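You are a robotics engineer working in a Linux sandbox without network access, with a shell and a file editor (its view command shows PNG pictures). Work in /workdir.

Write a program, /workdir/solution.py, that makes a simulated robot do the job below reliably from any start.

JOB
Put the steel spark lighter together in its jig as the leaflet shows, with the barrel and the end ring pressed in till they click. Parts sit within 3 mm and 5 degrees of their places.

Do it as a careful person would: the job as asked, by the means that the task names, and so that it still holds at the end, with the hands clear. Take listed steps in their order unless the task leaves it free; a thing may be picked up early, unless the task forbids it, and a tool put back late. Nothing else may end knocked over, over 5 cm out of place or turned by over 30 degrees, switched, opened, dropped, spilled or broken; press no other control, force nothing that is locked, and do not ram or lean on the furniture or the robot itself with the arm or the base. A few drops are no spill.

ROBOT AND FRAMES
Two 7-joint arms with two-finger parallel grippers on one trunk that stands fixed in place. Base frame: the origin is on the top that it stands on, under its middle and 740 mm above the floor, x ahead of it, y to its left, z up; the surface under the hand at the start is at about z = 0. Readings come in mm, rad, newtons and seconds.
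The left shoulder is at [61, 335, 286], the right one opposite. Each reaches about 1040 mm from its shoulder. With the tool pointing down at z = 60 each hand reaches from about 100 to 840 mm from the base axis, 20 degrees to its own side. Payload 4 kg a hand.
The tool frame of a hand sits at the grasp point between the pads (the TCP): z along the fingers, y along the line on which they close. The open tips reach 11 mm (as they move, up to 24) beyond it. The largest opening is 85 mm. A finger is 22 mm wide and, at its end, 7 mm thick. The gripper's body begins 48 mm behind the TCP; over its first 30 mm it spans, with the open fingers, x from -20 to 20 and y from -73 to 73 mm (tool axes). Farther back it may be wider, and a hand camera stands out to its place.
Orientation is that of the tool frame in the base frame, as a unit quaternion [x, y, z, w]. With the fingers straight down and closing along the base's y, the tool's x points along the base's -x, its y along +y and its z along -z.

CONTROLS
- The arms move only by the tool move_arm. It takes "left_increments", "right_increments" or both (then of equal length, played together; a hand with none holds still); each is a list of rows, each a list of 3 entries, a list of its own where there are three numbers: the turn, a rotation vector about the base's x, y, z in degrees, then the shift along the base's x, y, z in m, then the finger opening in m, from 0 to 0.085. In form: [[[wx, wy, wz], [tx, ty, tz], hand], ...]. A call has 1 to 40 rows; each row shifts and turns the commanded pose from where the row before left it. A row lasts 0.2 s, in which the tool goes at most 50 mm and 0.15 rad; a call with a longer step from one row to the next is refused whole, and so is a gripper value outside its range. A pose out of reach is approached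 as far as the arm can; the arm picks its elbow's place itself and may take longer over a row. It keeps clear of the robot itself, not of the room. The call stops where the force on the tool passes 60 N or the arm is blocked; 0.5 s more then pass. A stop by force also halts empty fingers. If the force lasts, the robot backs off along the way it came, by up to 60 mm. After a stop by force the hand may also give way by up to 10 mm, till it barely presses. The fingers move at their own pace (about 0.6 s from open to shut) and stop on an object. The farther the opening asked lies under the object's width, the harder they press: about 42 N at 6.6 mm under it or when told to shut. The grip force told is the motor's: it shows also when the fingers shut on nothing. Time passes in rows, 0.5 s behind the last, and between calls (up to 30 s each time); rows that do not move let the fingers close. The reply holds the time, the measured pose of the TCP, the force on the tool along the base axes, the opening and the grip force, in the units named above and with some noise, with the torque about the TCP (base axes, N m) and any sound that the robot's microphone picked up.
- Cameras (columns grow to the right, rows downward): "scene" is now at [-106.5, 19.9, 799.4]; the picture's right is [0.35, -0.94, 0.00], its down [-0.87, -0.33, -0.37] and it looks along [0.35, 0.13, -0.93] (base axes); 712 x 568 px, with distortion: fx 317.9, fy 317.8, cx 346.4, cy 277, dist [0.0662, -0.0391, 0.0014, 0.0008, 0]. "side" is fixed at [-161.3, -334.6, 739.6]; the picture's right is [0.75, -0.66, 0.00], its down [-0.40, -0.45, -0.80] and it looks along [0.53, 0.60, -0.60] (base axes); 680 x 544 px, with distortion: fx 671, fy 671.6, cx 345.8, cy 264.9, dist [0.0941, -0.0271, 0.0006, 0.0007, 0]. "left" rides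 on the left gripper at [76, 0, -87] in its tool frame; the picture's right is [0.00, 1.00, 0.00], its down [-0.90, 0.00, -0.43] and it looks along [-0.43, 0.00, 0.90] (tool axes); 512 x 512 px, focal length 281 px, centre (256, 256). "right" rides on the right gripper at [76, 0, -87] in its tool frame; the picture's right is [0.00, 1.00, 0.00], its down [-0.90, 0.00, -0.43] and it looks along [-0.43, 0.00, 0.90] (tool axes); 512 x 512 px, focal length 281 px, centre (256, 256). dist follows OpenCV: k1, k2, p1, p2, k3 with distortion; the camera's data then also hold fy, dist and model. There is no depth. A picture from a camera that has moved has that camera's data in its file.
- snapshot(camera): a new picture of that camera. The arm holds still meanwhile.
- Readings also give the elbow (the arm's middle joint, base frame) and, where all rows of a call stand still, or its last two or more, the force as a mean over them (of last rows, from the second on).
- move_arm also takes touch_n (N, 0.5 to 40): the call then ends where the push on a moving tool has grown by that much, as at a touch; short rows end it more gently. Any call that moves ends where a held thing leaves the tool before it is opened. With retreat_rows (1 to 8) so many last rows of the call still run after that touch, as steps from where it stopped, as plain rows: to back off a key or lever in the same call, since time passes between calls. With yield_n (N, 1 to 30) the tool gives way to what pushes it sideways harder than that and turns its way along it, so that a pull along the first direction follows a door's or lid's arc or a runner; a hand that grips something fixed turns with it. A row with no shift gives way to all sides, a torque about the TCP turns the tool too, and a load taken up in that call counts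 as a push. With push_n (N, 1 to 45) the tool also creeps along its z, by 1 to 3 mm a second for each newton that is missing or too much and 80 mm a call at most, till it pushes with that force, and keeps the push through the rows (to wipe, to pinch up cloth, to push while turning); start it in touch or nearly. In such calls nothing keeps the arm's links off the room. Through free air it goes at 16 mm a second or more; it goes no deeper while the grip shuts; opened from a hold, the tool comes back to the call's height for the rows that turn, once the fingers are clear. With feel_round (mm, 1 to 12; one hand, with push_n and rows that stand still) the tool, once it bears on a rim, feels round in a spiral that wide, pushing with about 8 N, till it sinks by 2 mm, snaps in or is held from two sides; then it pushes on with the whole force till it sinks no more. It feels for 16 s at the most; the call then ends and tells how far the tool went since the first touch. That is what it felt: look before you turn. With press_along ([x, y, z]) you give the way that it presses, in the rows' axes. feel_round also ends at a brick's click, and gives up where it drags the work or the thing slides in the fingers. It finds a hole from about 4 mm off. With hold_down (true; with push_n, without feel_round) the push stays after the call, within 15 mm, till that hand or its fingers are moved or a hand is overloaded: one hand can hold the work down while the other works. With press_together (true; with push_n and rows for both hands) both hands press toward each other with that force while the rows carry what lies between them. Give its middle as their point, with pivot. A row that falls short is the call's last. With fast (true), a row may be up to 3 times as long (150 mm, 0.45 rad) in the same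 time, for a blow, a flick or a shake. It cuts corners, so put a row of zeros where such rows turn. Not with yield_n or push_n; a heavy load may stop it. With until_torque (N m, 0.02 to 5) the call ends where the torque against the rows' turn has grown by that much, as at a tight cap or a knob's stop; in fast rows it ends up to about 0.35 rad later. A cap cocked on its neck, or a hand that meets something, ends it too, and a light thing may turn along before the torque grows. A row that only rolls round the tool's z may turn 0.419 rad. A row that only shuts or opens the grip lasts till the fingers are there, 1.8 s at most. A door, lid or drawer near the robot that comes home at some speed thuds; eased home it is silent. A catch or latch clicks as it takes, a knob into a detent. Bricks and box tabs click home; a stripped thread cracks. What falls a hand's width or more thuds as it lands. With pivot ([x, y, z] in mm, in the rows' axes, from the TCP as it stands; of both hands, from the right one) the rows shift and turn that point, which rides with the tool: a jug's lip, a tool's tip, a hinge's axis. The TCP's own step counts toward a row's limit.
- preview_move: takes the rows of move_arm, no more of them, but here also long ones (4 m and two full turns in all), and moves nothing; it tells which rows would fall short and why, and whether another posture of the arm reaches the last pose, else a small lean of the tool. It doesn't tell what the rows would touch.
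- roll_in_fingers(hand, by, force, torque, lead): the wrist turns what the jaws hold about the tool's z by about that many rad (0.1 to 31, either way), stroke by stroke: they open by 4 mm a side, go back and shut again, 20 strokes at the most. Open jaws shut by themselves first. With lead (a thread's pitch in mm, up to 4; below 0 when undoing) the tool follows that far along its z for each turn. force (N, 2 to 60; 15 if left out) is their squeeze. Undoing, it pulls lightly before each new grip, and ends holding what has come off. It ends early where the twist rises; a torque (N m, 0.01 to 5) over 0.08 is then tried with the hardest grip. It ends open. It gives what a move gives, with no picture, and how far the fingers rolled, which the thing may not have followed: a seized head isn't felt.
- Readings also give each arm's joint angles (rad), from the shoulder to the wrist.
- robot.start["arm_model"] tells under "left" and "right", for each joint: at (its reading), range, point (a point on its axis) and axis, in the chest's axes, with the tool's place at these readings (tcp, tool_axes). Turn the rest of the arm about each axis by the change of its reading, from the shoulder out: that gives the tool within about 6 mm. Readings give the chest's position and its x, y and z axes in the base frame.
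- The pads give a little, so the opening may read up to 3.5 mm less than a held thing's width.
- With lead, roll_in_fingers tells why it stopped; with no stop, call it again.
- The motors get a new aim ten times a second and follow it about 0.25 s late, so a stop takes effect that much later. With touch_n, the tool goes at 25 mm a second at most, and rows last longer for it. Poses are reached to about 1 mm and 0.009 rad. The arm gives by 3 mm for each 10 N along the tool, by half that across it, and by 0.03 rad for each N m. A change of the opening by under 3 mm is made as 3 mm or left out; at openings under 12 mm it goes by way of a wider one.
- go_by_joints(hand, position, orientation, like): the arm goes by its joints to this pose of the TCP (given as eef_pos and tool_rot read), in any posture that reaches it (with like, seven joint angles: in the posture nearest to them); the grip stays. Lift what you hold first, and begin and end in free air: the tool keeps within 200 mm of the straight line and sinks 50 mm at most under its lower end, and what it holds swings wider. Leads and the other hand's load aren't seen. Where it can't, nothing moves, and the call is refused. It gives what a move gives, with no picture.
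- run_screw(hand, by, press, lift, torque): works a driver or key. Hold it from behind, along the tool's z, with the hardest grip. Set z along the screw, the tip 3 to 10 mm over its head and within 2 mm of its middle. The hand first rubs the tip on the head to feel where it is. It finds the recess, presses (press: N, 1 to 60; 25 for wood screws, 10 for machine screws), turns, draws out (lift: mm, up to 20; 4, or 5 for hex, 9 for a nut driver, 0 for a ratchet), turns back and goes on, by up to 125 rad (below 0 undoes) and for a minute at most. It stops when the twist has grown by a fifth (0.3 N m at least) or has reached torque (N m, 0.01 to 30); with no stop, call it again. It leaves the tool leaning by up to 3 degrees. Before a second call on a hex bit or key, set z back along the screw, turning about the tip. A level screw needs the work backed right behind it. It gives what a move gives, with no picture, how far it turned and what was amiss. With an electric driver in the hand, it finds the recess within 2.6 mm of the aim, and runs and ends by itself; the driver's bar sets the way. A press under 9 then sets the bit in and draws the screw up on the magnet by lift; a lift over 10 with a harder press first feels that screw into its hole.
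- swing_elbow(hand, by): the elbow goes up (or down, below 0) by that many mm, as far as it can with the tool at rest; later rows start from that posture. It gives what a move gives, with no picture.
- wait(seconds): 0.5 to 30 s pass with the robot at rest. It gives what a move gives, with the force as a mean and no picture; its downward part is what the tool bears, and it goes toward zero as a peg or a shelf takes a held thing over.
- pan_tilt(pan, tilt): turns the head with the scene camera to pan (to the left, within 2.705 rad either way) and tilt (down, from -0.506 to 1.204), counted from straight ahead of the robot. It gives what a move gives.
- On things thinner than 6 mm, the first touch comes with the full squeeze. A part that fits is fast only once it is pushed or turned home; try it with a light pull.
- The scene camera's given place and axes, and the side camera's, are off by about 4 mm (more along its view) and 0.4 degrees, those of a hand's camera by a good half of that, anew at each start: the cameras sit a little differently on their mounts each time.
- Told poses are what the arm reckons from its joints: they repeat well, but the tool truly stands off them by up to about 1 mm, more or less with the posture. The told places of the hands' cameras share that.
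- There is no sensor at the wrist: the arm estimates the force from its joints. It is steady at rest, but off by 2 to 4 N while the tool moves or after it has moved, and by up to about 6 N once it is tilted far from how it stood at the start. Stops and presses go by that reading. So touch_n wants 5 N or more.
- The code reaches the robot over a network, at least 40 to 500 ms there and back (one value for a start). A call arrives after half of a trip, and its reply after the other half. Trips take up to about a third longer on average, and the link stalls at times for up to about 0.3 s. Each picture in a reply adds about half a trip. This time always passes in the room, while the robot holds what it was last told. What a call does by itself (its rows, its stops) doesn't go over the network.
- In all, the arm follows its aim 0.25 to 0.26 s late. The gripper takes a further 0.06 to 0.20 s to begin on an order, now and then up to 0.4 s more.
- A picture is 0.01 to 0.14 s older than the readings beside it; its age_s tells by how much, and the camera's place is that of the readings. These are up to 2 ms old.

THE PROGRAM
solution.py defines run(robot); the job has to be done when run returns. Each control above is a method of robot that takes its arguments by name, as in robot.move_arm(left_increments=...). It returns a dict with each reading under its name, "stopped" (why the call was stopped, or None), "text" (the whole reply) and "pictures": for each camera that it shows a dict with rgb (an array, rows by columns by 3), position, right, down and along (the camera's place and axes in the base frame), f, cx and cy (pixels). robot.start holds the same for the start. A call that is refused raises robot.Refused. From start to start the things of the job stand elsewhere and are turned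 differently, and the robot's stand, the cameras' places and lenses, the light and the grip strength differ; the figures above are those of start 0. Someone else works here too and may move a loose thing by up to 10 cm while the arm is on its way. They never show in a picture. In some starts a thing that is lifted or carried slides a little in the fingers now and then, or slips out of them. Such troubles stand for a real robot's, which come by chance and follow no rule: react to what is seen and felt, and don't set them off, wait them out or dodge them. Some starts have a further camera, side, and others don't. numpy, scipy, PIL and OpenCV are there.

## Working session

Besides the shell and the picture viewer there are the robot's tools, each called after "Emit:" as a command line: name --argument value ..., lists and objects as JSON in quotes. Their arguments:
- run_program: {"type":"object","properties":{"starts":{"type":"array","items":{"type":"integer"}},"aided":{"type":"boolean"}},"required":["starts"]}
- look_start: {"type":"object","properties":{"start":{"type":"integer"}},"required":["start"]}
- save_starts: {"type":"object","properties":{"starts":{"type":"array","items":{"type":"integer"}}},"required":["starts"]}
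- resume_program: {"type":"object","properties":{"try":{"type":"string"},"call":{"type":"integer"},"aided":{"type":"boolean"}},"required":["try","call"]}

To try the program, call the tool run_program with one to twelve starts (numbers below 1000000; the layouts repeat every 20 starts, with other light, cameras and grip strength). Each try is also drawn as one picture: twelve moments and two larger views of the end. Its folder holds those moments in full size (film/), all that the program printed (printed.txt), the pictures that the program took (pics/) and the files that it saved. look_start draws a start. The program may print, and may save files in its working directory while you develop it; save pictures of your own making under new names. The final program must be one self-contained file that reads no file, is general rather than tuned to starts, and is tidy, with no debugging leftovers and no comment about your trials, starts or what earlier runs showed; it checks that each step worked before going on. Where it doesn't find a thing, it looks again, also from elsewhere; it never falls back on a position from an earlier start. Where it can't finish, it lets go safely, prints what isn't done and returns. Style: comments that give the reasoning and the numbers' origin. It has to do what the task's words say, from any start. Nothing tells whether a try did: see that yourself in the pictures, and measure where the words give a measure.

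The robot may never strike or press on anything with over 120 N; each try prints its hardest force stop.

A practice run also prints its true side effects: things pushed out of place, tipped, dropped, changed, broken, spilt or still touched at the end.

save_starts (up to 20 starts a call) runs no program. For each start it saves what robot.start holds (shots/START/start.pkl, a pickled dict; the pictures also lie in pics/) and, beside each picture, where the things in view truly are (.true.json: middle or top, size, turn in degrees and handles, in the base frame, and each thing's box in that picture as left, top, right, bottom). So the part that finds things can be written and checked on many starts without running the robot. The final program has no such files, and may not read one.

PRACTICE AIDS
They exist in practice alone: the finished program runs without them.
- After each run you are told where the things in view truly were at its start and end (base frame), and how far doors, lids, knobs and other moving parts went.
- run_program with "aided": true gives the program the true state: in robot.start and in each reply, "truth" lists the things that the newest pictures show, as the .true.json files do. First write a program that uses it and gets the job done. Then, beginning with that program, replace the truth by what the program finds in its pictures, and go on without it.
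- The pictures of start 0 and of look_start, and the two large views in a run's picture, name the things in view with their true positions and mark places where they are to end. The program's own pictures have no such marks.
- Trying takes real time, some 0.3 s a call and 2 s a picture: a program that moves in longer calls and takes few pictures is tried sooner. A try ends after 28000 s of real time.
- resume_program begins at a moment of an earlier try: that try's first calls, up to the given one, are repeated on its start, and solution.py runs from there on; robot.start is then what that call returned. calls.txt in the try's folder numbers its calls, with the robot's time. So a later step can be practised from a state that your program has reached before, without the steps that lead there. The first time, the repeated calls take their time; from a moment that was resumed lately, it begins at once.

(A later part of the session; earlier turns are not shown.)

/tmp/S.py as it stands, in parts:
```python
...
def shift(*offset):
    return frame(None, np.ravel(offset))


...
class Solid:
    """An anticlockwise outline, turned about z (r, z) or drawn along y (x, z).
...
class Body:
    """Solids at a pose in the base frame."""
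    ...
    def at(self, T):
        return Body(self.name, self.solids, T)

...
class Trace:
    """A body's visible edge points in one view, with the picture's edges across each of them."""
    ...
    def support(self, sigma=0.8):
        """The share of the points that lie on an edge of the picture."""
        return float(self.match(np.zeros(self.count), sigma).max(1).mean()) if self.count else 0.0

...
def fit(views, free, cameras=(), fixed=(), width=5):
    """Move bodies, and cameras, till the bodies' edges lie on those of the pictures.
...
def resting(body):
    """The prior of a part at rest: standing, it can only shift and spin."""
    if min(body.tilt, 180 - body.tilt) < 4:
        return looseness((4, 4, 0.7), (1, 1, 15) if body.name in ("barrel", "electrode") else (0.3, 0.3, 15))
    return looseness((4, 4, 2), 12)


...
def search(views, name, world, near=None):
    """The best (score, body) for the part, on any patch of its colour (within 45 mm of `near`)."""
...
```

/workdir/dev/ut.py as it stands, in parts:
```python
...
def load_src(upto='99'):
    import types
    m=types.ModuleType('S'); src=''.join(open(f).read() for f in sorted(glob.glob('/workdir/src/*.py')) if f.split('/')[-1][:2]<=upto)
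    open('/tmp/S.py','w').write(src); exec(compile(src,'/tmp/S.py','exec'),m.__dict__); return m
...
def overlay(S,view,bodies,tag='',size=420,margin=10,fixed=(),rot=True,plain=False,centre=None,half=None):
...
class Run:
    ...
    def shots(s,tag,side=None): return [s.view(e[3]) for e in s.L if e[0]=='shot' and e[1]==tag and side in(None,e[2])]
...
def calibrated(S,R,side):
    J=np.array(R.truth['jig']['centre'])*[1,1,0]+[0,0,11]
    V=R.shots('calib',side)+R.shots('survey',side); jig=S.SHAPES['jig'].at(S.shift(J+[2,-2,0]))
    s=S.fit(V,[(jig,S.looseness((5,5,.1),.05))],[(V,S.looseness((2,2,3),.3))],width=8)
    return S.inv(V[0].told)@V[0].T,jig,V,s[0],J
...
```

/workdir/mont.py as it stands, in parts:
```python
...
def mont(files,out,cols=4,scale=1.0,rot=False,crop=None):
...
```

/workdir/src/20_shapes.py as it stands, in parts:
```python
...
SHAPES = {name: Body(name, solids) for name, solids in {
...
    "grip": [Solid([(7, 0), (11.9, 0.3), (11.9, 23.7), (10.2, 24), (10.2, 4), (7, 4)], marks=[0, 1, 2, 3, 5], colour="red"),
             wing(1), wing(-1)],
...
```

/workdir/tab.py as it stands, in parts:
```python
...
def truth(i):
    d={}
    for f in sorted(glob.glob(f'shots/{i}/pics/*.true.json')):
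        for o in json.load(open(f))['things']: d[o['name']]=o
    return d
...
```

View /workdir/a.png

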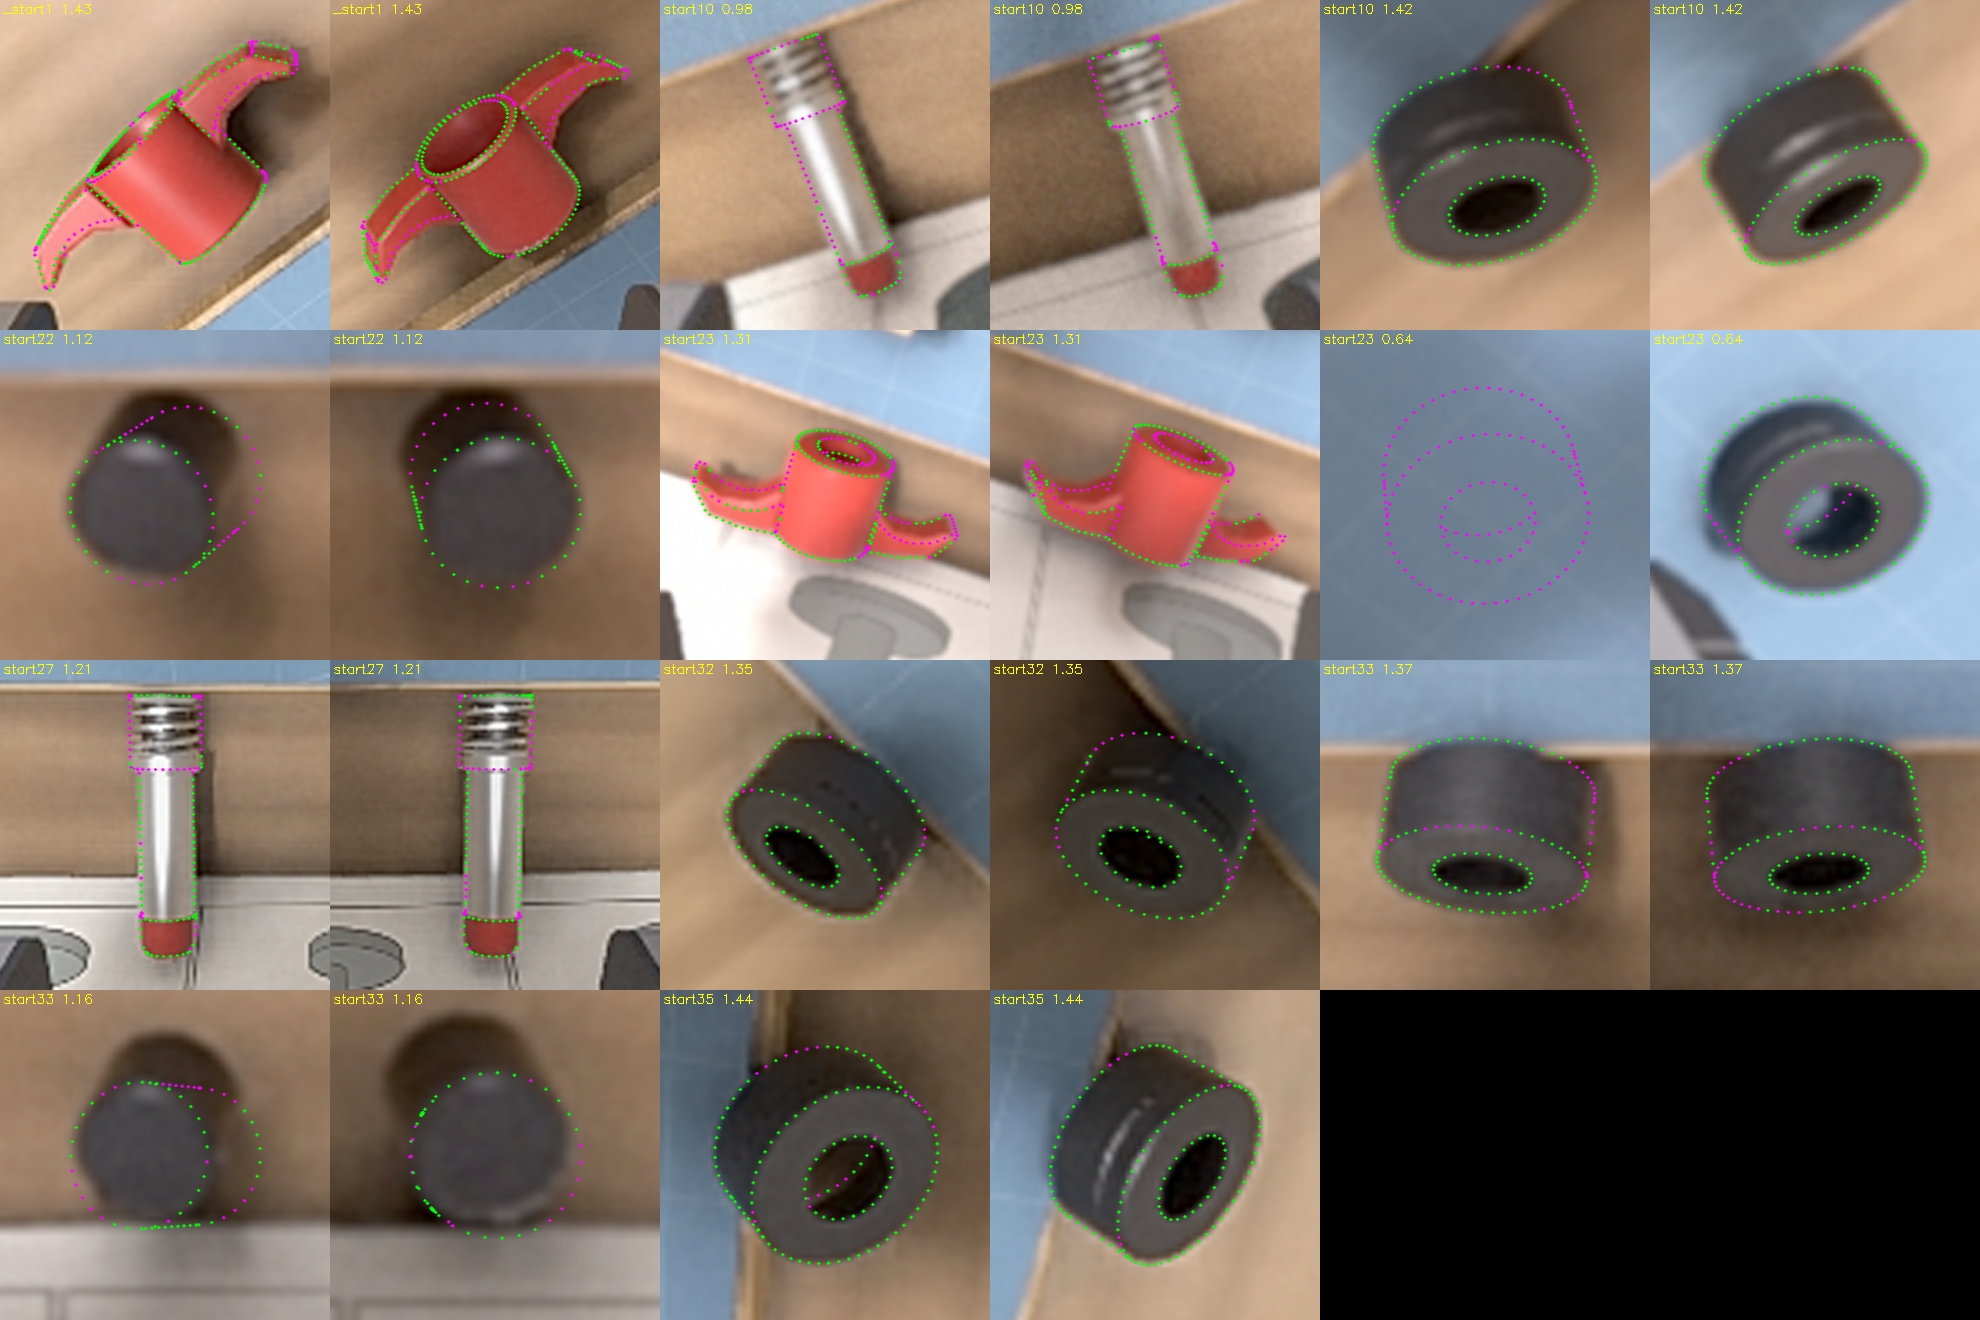

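```bash
cd /workdir && cat > t7.py <<'EOF'
from dev.ut import *
S=load_src()
cv2.setNumThreads(1)
P=np.array([11.5,14,16,16.5,21,17.5,27,16.5,31,13,32.5,14.5,28,21,20,23,23,5.3,7,4.])
def shape(P):
    o=[tuple(P[i:i+2]) for i in range(0,16,2)]+[(11.5,P[16])]
    W=[S.Solid([(s*x,z) for x,z in o][::s],(-P[17],P[17]),marks=[5,6] if s>0 else [3,2],colour='red') for s in(1,-1)]
    return S.Body('grip',[S.Solid([(P[18],0),(11.9,.3),(11.9,23.7),(10.2,24),(10.2,P[19]),(P[18],P[19])],marks=[0,1,2,3,5],colour='red')]+W)
sets=[]
for d in ['start1','start23','start38','start22','start28','start33']:
    R=Run(S,d)
    for side in('left','right'):
        W=R.shots('grip',side)
        if not W: continue
        m,jig,_,s,J=calibrated(S,R,side)
        for v in W: v.T=v.told@m; v.screens=[]
        w={'board':S.SHAPES['board'].at(S.shift(J-[10,0,11]))}
        sets.append([W,S.search(W,'grip',w,np.array(R.truth['grip']['centre']))[1].T,2.5 if d in('start1','start23') else 1])
def score(P,sig):
    b=shape(P); return sum(k*S.Trace(v,b.at(T),[],2.5).support(sig) for W,T,k in sets for v in W)/sum(2*k for _,_,k in sets)
for it,(st,sig) in enumerate([(.8,1.2),(.5,1),(.4,.8),(.25,.7),(.2,.7)]):
    for e in sets:
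        b=shape(P).at(e[1]); S.fit(e[0],[(b,S.resting(b))],width=3); e[1]=b.T
    best=score(P,sig)
    for i in range(1,len(P)):
        for dlt in(st,-st):
            Q=P.copy();Q[i]+=dlt; s=score(Q,sig)
            if s>best+2e-4: best,P=s,Q;break
    print(round(best,3),P)
ims=[overlay(S,v,[shape(P).at(T)],size=480,rot=False) for W,T,k in sets[:4] for v in W]
mont(ims,'a.png',4)
for W,T,k in sets[:2]: print(T)
EOF
OMP_NUM_THREADS=1 python3 t7.py; python3 - <<'EOF'
from dev.ut import *
S=load_src(); ims=[]
for d in('start10','start23'):
    R=Run(S,d)
    for v in R.shots('survey'):
        c=v.colours; ims+=[np.uint8(v.rgb[:340,:,::-1]),np.uint8(255*np.dstack([c['grey']+.3*c['blue'],c['grey']+c['yellow'],c['grey']+c['red']+c['yellow']]).clip(0,1))[:340]]
mont(ims,'b.png',4)
EOF
```

```text
0.639 [11.5 13.2 16.8 16.5 21.  16.7 26.2 16.5 31.  13.8 31.7 15.3 27.2 21.  19.2 23.  23.8  5.3  7.   4. ]
0.62 [11.5 12.7 16.8 16.  21.  16.7 25.7 16.5 30.5 13.8 31.7 15.3 27.2 21.  19.7 23.  23.3  5.3  7.   4.5]
0.584 [11.5 12.3 16.8 16.  20.6 16.3 25.7 16.5 30.5 13.8 31.7 15.3 27.2 21.  19.7 23.  23.3  5.3  7.   4.9]
0.563 [11.5  12.3  16.8  16.   20.85 16.3  25.7  16.5  30.25 13.8  31.7  15.3  27.2  21.   19.7  22.75 23.3   5.05  7.    5.15]
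0.567 [11.5  12.1  17.   15.8  20.85 16.3  25.7  16.3  30.25 13.8  31.7  15.3  27.2  21.2  19.7  22.95 23.3   5.05  7.    5.15]
[[  0.     0.02  -1.   221.24]
 [ -0.98   0.2    0.   186.65]
 [  0.2    0.98   0.02  11.5 ]
 [  0.     0.     0.     1.  ]]
[[ -0.01  -0.07   1.   482.58]
 [  0.98   0.2    0.02 193.61]
 [ -0.2    0.98   0.07  10.38]
 [  0.     0.     0.     1.  ]]
```

View /workdir/a.png

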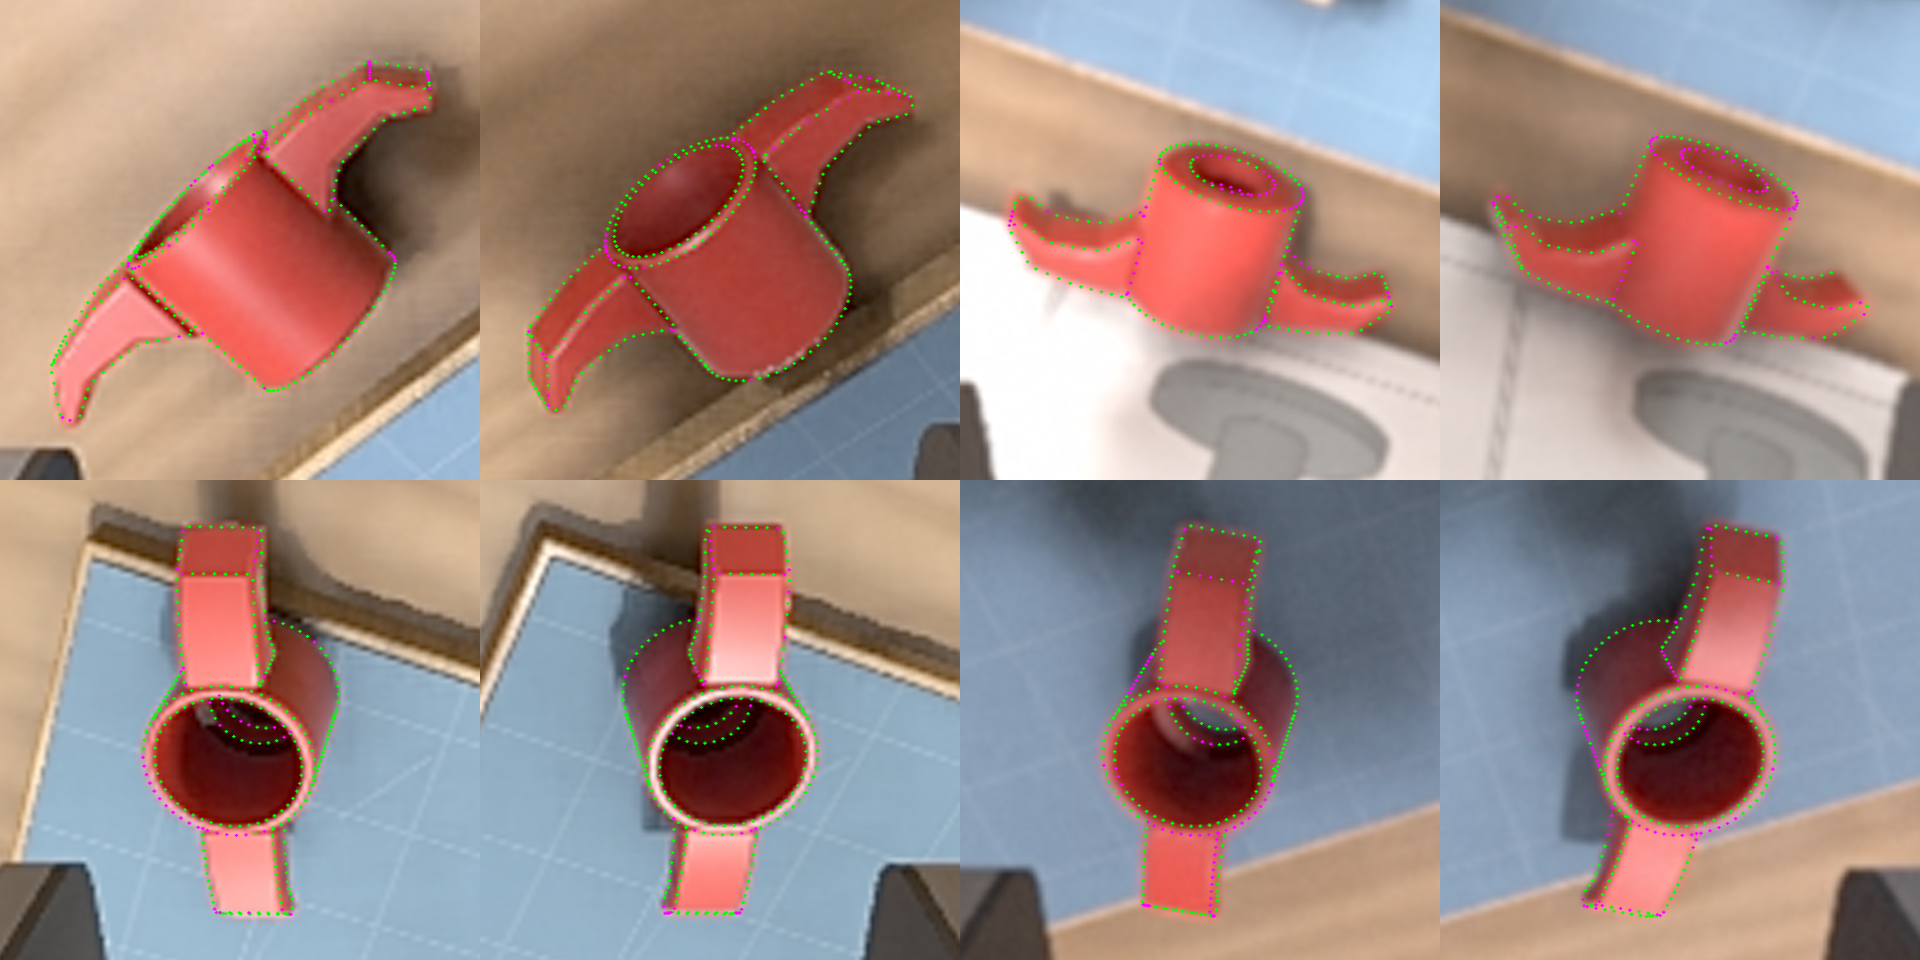

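View /workdir/b.png

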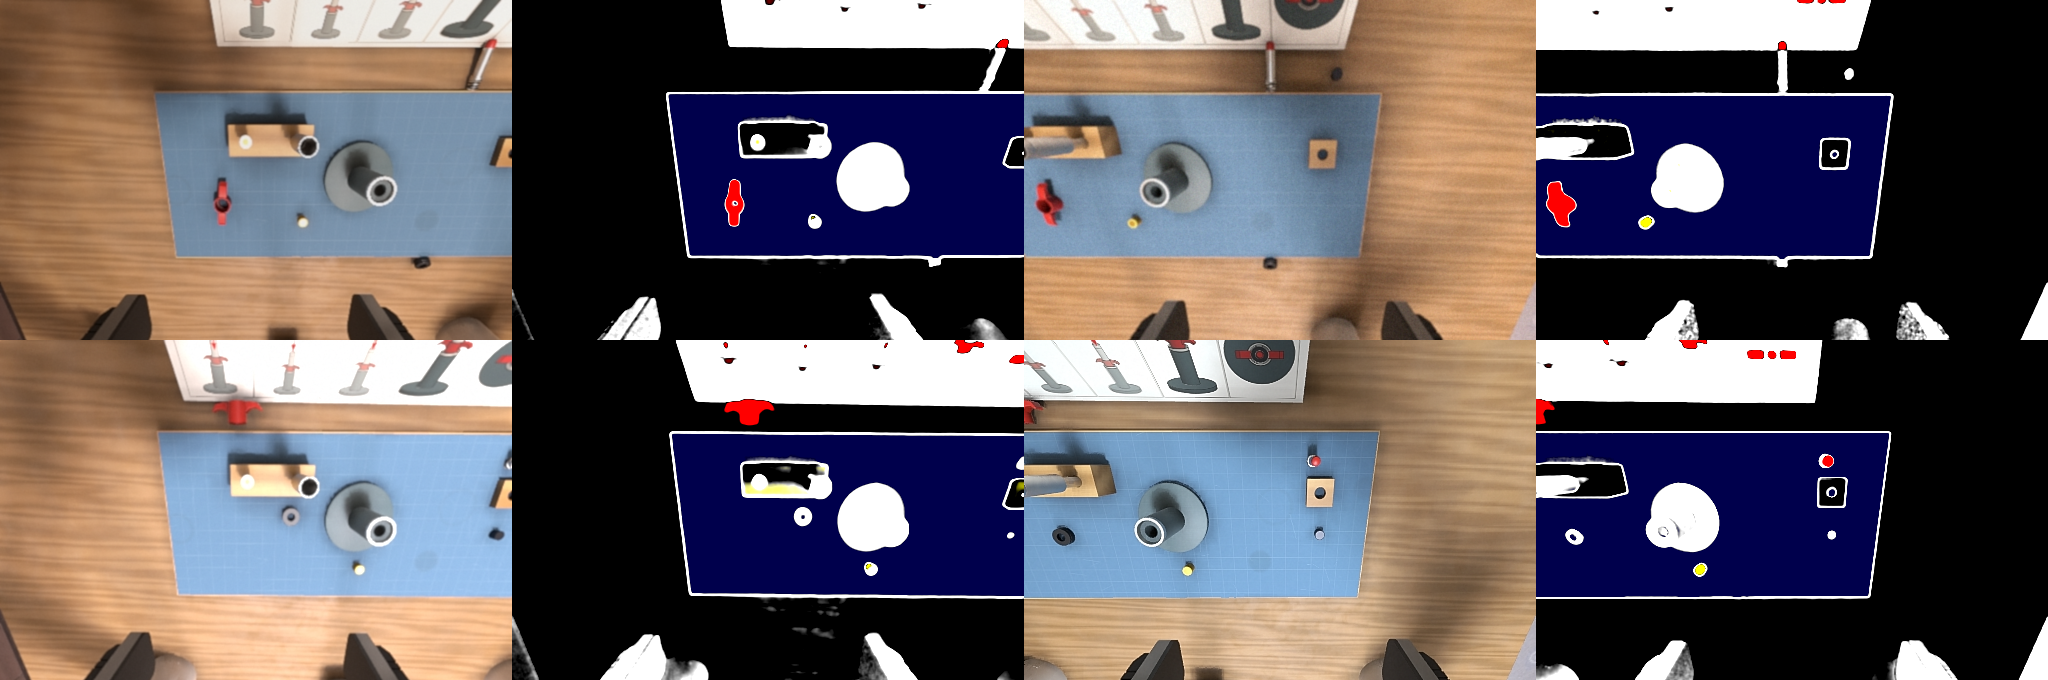

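```bash
cd /workdir && ls -la . src dev runs | head -120 && wc -l src/*.py && cat src/10_geometry.py src/20_shapes.py
```

```text
.:
total 9464
drwxr-xr-x  8 agent agent    4096 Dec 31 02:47 .
drwxr-xr-x 22 root  root     4096 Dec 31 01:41 ..
-rw-r--r--  1 agent agent 1747742 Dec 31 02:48 a.png
-rw-r--r--  1 agent agent 1025439 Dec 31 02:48 b.png
drwxr-xr-x  2 agent agent    4096 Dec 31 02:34 dev
-rw-r--r--  1 agent agent 3292102 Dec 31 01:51 m_side.png
-rw-r--r--  1 agent agent 3511170 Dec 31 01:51 m_side2.png
-rw-r--r--  1 agent agent     716 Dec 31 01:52 mont.py
drwxr-xr-x  2 agent agent    4096 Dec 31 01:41 pics
drwxr-xr-x 21 agent agent    4096 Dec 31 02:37 runs
drwxr-xr-x 22 agent agent    4096 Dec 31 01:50 shots
-rw-r--r--  1 agent agent   33995 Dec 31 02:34 solution.py
drwxr-xr-x  2 agent agent    4096 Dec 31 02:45 src
drwxr-xr-x  3 agent agent    4096 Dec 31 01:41 start0
-rw-r--r--  1 agent agent    1261 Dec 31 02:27 t1.py
-rw-r--r--  1 agent agent     467 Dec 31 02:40 t2.py
-rw-r--r--  1 agent agent    1258 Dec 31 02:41 t3.py
-rw-r--r--  1 agent agent    2244 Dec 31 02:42 t4.py
-rw-r--r--  1 agent agent    1070 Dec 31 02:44 t5.py
-rw-r--r--  1 agent agent    1800 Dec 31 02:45 t6.py
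-rw-r--r--  1 agent agent    1593 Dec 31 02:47 t7.py
-rw-r--r--  1 agent agent    1101 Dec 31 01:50 tab.py

dev:
total 28
drwxr-xr-x 2 agent agent 4096 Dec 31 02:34 .
drwxr-xr-x 8 agent agent 4096 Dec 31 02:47 ..
-rw-r--r-- 1 agent agent 2539 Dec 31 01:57 base.py
-rw-r--r-- 1 agent agent 2869 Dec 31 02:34 collect.py
-rw-r--r-- 1 agent agent 1642 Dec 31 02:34 rec.py
-rw-r--r-- 1 agent agent 4512 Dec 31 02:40 ut.py

runs:
total 84
drwxr-xr-x 21 agent agent 4096 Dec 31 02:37 .
drwxr-xr-x  8 agent agent 4096 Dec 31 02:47 ..
drwxr-xr-x  4 agent agent 4096 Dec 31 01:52 002_start0
drwxr-xr-x  4 agent agent 4096 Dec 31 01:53 003_start0
drwxr-xr-x  4 agent agent 4096 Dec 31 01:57 004_start0
drwxr-xr-x  4 agent agent 4096 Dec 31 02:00 005_start14
drwxr-xr-x  4 agent agent 4096 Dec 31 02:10 006_start14
drwxr-xr-x  4 agent agent 4096 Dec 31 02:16 007_start13
drwxr-xr-x  4 agent agent 4096 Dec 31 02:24 008_start17
drwxr-xr-x  4 agent agent 4096 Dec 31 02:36 009_start1
drwxr-xr-x  4 agent agent 4096 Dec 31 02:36 009_start10
drwxr-xr-x  4 agent agent 4096 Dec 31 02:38 010_start22
drwxr-xr-x  4 agent agent 4096 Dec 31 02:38 010_start23
drwxr-xr-x  4 agent agent 4096 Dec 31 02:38 010_start26
drwxr-xr-x  4 agent agent 4096 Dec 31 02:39 010_start27
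drwxr-xr-x  4 agent agent 4096 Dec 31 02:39 010_start28
drwxr-xr-x  4 agent agent 4096 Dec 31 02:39 010_start32
drwxr-xr-x  4 agent agent 4096 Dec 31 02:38 010_start33
drwxr-xr-x  4 agent agent 4096 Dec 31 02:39 010_start35
drwxr-xr-x  4 agent agent 4096 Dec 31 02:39 010_start36
drwxr-xr-x  4 agent agent 4096 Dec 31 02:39 010_start38

src:
total 52
drwxr-xr-x 2 agent agent  4096 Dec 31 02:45 .
drwxr-xr-x 8 agent agent  4096 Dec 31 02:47 ..
-rw-r--r-- 1 agent agent  7618 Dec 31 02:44 10_geometry.py
-rw-r--r-- 1 agent agent  3795 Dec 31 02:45 20_shapes.py
-rw-r--r-- 1 agent agent 10799 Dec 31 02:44 30_fit.py
-rw-r--r-- 1 agent agent  8108 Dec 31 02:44 35_find.py
-rw-r--r-- 1 agent agent  9437 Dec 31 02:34 40_arms.py
  214 src/10_geometry.py
   62 src/20_shapes.py
  213 src/30_fit.py
  161 src/35_find.py
  180 src/40_arms.py
  830 total
import functools
import itertools

import cv2
import numpy as np
from scipy.spatial.transform import Rotation

X, Y, Z = np.eye(3)


# --------------------------------------------------------------------------
# Frames (4 x 4 matrices, mm) and solids
# --------------------------------------------------------------------------

def unit(v):
    return v / np.maximum(np.linalg.norm(v, axis=-1, keepdims=True), 1e-9)


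def angle(a, b):
    """Degrees between two directions."""
    return float(np.degrees(np.arccos(np.clip(unit(a) @ unit(b), -1, 1))))


def frame(rotation=None, origin=(0, 0, 0)):
    T = np.eye(4)
    if rotation is not None:
        T[:3, :3] = rotation
    T[:3, 3] = origin
    return T


def shift(*offset):
    return frame(None, np.ravel(offset))


def turn(axis, degrees):
    return frame(Rotation.from_rotvec(unit(axis) * np.radians(degrees)).as_matrix())


def swing(a, b):
    """The shortest turn that takes direction a to direction b."""
    axis = np.cross(a, b)
    return turn(axis if np.linalg.norm(axis) > 1e-9 else X, angle(a, b))


def about(point, T):
    return shift(point) @ T @ shift(-np.asarray(point))


def inv(T):
    return frame(T[:3, :3].T, -T[:3, :3].T @ T[:3, 3])


def apply(T, points):
    return np.asarray(points, float) @ T[:3, :3].T + T[:3, 3]


def turn_vector(A, B):
    """The rotation vector (rad, base axes) that takes frame A's axes to B's."""
    return Rotation.from_matrix(B[:3, :3] @ A[:3, :3].T).as_rotvec()


def heading(v):
    return float(np.degrees(np.arctan2(v[1], v[0])))


def wrap(degrees, period=360):
    return (degrees + period / 2) % period - period / 2


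def spaced(a, b, step):
    """Points about `step` apart on the segment from a to b, without its ends."""
    n = max(1, int(np.linalg.norm(b - a) / step))
    return a + (np.arange(n)[:, None] + 0.5) / n * (b - a)


class Solid:
    """An anticlockwise outline, turned about z (r, z) or drawn along y (x, z).

    `marks` lists the corners of the outline that show as edges in a picture,
    `colour` names the colour class that the solid has, if it has one.
    """

    def __init__(self, outline, y=None, marks=None, colour=None):
        self.outline = np.array(outline, float)
        self.y = y
        self.marks = range(len(outline)) if marks is None else marks
        self.colour = colour
        (u0, z0), (u1, z1) = self.outline.min(0), self.outline.max(0)
        self.low = np.array([u0, y[0], z0] if y else [-u1, -u1, z0])
        self.high = np.array([u1, y[1], z1] if y else [u1, u1, z1])
        self.corners = np.vstack([[(u, y[0], z), (u, y[1], z)] if y else circle(u, z, 2.5)[0] for u, z in self.outline])

    def sides(self):
        return zip(self.outline, np.roll(self.outline, -1, 0))

    def distance(self, points, reach):
        """Signed distance of each point; anything beyond `reach` reads as `reach`."""
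        result = np.full(len(points), float(reach))
        near = np.all((points > self.low - reach) & (points < self.high + reach), 1)
        if not near.any():
            return result
        x, y, z = points[near].T
        u = x if self.y else np.hypot(x, y)
        squared, inside = np.full(len(u), np.inf), np.zeros(len(u), bool)
        for (u0, z0), (u1, z1) in self.sides():
            if not self.y and u0 == u1 == 0:
                continue
            du, dz = u1 - u0, z1 - z0
            t = np.clip(((u - u0) * du + (z - z0) * dz) / (du * du + dz * dz), 0, 1)
            squared = np.minimum(squared, (u - u0 - t * du) ** 2 + (z - z0 - t * dz) ** 2)
            if dz:
                inside ^= ((z0 > z) != (z1 > z)) & (u < u0 + (z - z0) * du / dz)
        d = np.sqrt(squared) * np.where(inside, -1, 1)
        if self.y:
            side = np.maximum(self.y[0] - y, y - self.y[1])
            d = np.where((d > 0) & (side > 0), np.hypot(d, side), np.maximum(d, side))
        result[near] = np.minimum(d, reach)
        return result

    def skin(self, step):
        """Points on the surface, about `step` apart, the corners among them."""
        profile = np.vstack([np.vstack([a, spaced(a, b, step)]) for a, b in self.sides()])
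        if self.y:
            xs, ys, zs = (np.linspace(a, b, 2 + int((b - a) / step)) for a, b in zip(self.low, self.high))
            ends = np.array(list(itertools.product(xs[1:-1], self.y, zs[1:-1]))).reshape(-1, 3)
            return np.vstack([[(u, y, z) for u, z in profile for y in ys], ends[self.distance(ends, 1) <= 0]])
        return np.vstack([circle(r, z, step)[0] for r, z in profile if r > 0])

    def edges(self, eye, step):
        """Points and tangents of the creases and of the outline as seen from `eye`."""
        curves, lines = [], []
        if self.y:
            for a, b in self.sides():
                lines += [((a[0], y, a[1]), (b[0], y, b[1])) for y in self.y if len(self.marks)]
            for u, z in self.outline[list(self.marks)]:
                lines.append(((u, self.y[0], z), (u, self.y[1], z)))
        else:
            curves = [circle(r, z, step) for r, z in self.outline[list(self.marks)] if r > 0]
            for (r0, z0), (r1, z1) in self.sides():
                if z1 - z0 < 2 or r0 == 0:
                    continue
                # The sight line grazes a cone where it stands square to its normal.
                grazing = (r0 + (r1 - r0) / (z1 - z0) * (eye[2] - z0)) / max(np.hypot(*eye[:2]), 1e-6)
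                if abs(grazing) < 1:
                    for a in np.arctan2(eye[1], eye[0]) + np.arccos(grazing) * np.array([-1, 1]):
                        c, s = np.cos(a), np.sin(a)
                        lines.append(((r0 * c, r0 * s, z0), (r1 * c, r1 * s, z1)))
        for a, b in np.array(lines, float):
            points = spaced(a, b, step)
            curves.append((points, np.tile(unit(b - a), (len(points), 1))))
        return curves


def circle(r, z, step):
    a = np.linspace(0, 2 * np.pi, max(8, int(2 * np.pi * r / step)), endpoint=False)
    c, s = np.cos(a), np.sin(a)
    return np.c_[r * c, r * s, z + 0 * a], np.c_[-s, c, 0 * a]


def box(x, y, z, **options):
    return Solid([(x[0], z[0]), (x[1], z[0]), (x[1], z[1]), (x[0], z[1])], sorted(y), **options)


def rod(r, z, **options):
    return Solid([(0, z[0]), (r, z[0]), (r, z[1]), (0, z[1])], **options)


class Body:
    """Solids at a pose in the base frame."""

    def __init__(self, name, solids, T=None):
        self.name, self.solids = name, solids
        self.T = np.eye(4) if T is None else T
        self.low = np.min([s.low for s in solids], 0)
        self.high = np.max([s.high for s in solids], 0)

    def at(self, T):
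        return Body(self.name, self.solids, T)

    @property
    def foot(self):
        return self.T[:3, 3]

    @property
    def axis(self):
        return self.T[:3, 2]

    @property
    def middle(self):
        return apply(self.T, (self.low + self.high) / 2)

    @property
    def top(self):
        return apply(self.T, (0, 0, self.high[2]))

    @property
    def tilt(self):
        return angle(self.axis, Z)

    @property
    def corners(self):
        return apply(self.T, np.vstack([s.corners for s in self.solids]))

    def skin(self, step):
        return apply(self.T, np.vstack([s.skin(step) for s in self.solids]))

    def distance(self, points, reach):
        local = apply(inv(self.T), points)
        result = np.full(len(points), float(reach))
        near = np.all((local > self.low - reach) & (local < self.high + reach), 1)
        if near.any():
            result[near] = np.min([s.distance(local[near], reach) for s in self.solids], 0)
        return result


# --------------------------------------------------------------------------
# The kit and the robot. All sizes (mm) are measured in close hand-camera
# pictures. A part's origin is the middle of its foot, z runs up its axis.
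# --------------------------------------------------------------------------

def wing(sign):
    outline = [(11.5, 14.5), (16, 17.5), (21, 18.5), (27, 17), (31.5, 13), (32.5, 14), (28, 21), (20, 23), (11.5, 23)]
    return Solid([(sign * x, z) for x, z in outline][::sign], (-5.3, 5.3), marks=[5, 6] if sign > 0 else [3, 2], colour="red")


SHAPES = {name: Body(name, solids) for name, solids in {
    "jig": [rod(47.8, (0, 11.6), marks=[1, 2], colour="grey"),
            Solid([(7, 11.6), (17, 11.6), (17.1, 91.7), (13.7, 91.9), (13.5, 86), (7, 86)], marks=[1, 2, 3, 5], colour="grey")],
    "grip": [Solid([(7, 0), (11.9, 0.3), (11.9, 23.7), (10.2, 24), (10.2, 4), (7, 4)], marks=[0, 1, 2, 3, 5], colour="red"),
             wing(1), wing(-1)],
    "barrel": [Solid([(4, 0), (6, 0), (6, 76), (9.5, 77), (9.5, 141.8), (8, 142), (8, 80), (4, 80)], marks=[1, 3, 4, 5], colour="grey")],
    "electrode": [Solid([(0, 0), (0.7, 0), (0.7, 5), (3.5, 9), (3.5, 76), (0, 76)], marks=[], colour="grey"),
                  Solid([(0, 76), (7, 76.2), (7, 85.8), (2.8, 86), (0, 86)], marks=[1, 2, 3], colour="grey")],
    "crystal": [Solid([(0, 0), (4.4, 0), (6.9, 0.3), (6.9, 17.7), (4.4, 18), (0, 18)], marks=[1, 2, 3, 4], colour="yellow")],
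    "slug": [Solid([(0, 0), (6.85, 0.3), (6.85, 13.7), (0, 14)], colour="grey")],
    "plunger": [Solid([(0, 0), (6.9, 0.5), (6.9, 14.6), (5.2, 15), (5.2, 44.5), (0, 44.5)], marks=[1, 2]),
                Solid([(0, 44.5), (5.5, 44.5), (5.5, 49.7), (4.4, 51.9), (0, 53)], marks=[1, 3], colour="red")],
    "ring": [Solid([(10, 0), (12.35, 0.3), (12.35, 11.7), (5.8, 12), (5.8, 8), (10, 8)], marks=[0, 1, 2, 3], colour="grey")],
    # The board with its rack and its holder block; x points away from the robot.
    "board": [box((-120, 120), (-280, 280), (0, 11)),
              box((44.5, 80.5), (75.5, 180.5), (11, 56)),
              box((28, 64), (-223, -187), (11, 27))],
    # The leaflet stands like a tent; its origin is the middle of its front edge.
    "leaflet": [Solid([(0, 0), (193, 0), (96.5, 265)], (-210, 210))],
    "table": [box((-2000, 2000), (-2000, 2000), (-100, 0))],
    # The head's mast with its foot plate, and the columns that the arms stand on.
    "robot": [Solid([(-110, 0), (80, 0), (80, 125), (20, 135), (-70, 860), (-200, 860)], (-45, 45)),
              box((5, 115), (275, 385), (0, 345)), box((5, 115), (-385, -275), (0, 345))],
}.items()}

DOWN = frame(np.diag([-1.0, 1.0, -1.0]))
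LENS = np.array([76, 0, -87.0])


def fingertip(gap):
    """How far the tips reach beyond the TCP at that gap, as found by touching the table."""
    return float(np.interp(gap, [0, 14, 25, 45, 65, 85], [23.9, 24.4, 23.7, 22.1, 17.6, 11.1]))


@functools.lru_cache(None)
def hand_shape(gap):
    """The hand's envelope in the tool frame: fingers first, the camera last."""
    t, g = fingertip(gap), gap / 2
    solids = [box((-x, x), (side * g, side * y), z) for x, y, z in [
        (11, g + 7.5, (t - 6, t)), (11, g + 14.5, (t - 36, t - 5)),
        (14, min(g + 36, 75), (t - 52, t - 36)), (18, 75, (-92, t - 50))] for side in (1, -1)]
    return Body("hand", solids + [
        box((-20, 20), (-42, 42), (-100, -48)), rod(40, (-340, -98)), box((-56, -31), (-32, 32), (-118, -80)),
        box((35, 80), (-48, 48), (-166, -135)), box((35, 99), (-12, 12), (-113, -80))])


@functools.lru_cache(None)
def hand_points(gap):
    """Points on the hand: close together on the fingers, which go among the small parts."""
    return np.vstack([s.skin(4 if i < 4 else 12) for i, s in enumerate(hand_shape(gap).solids)])
```

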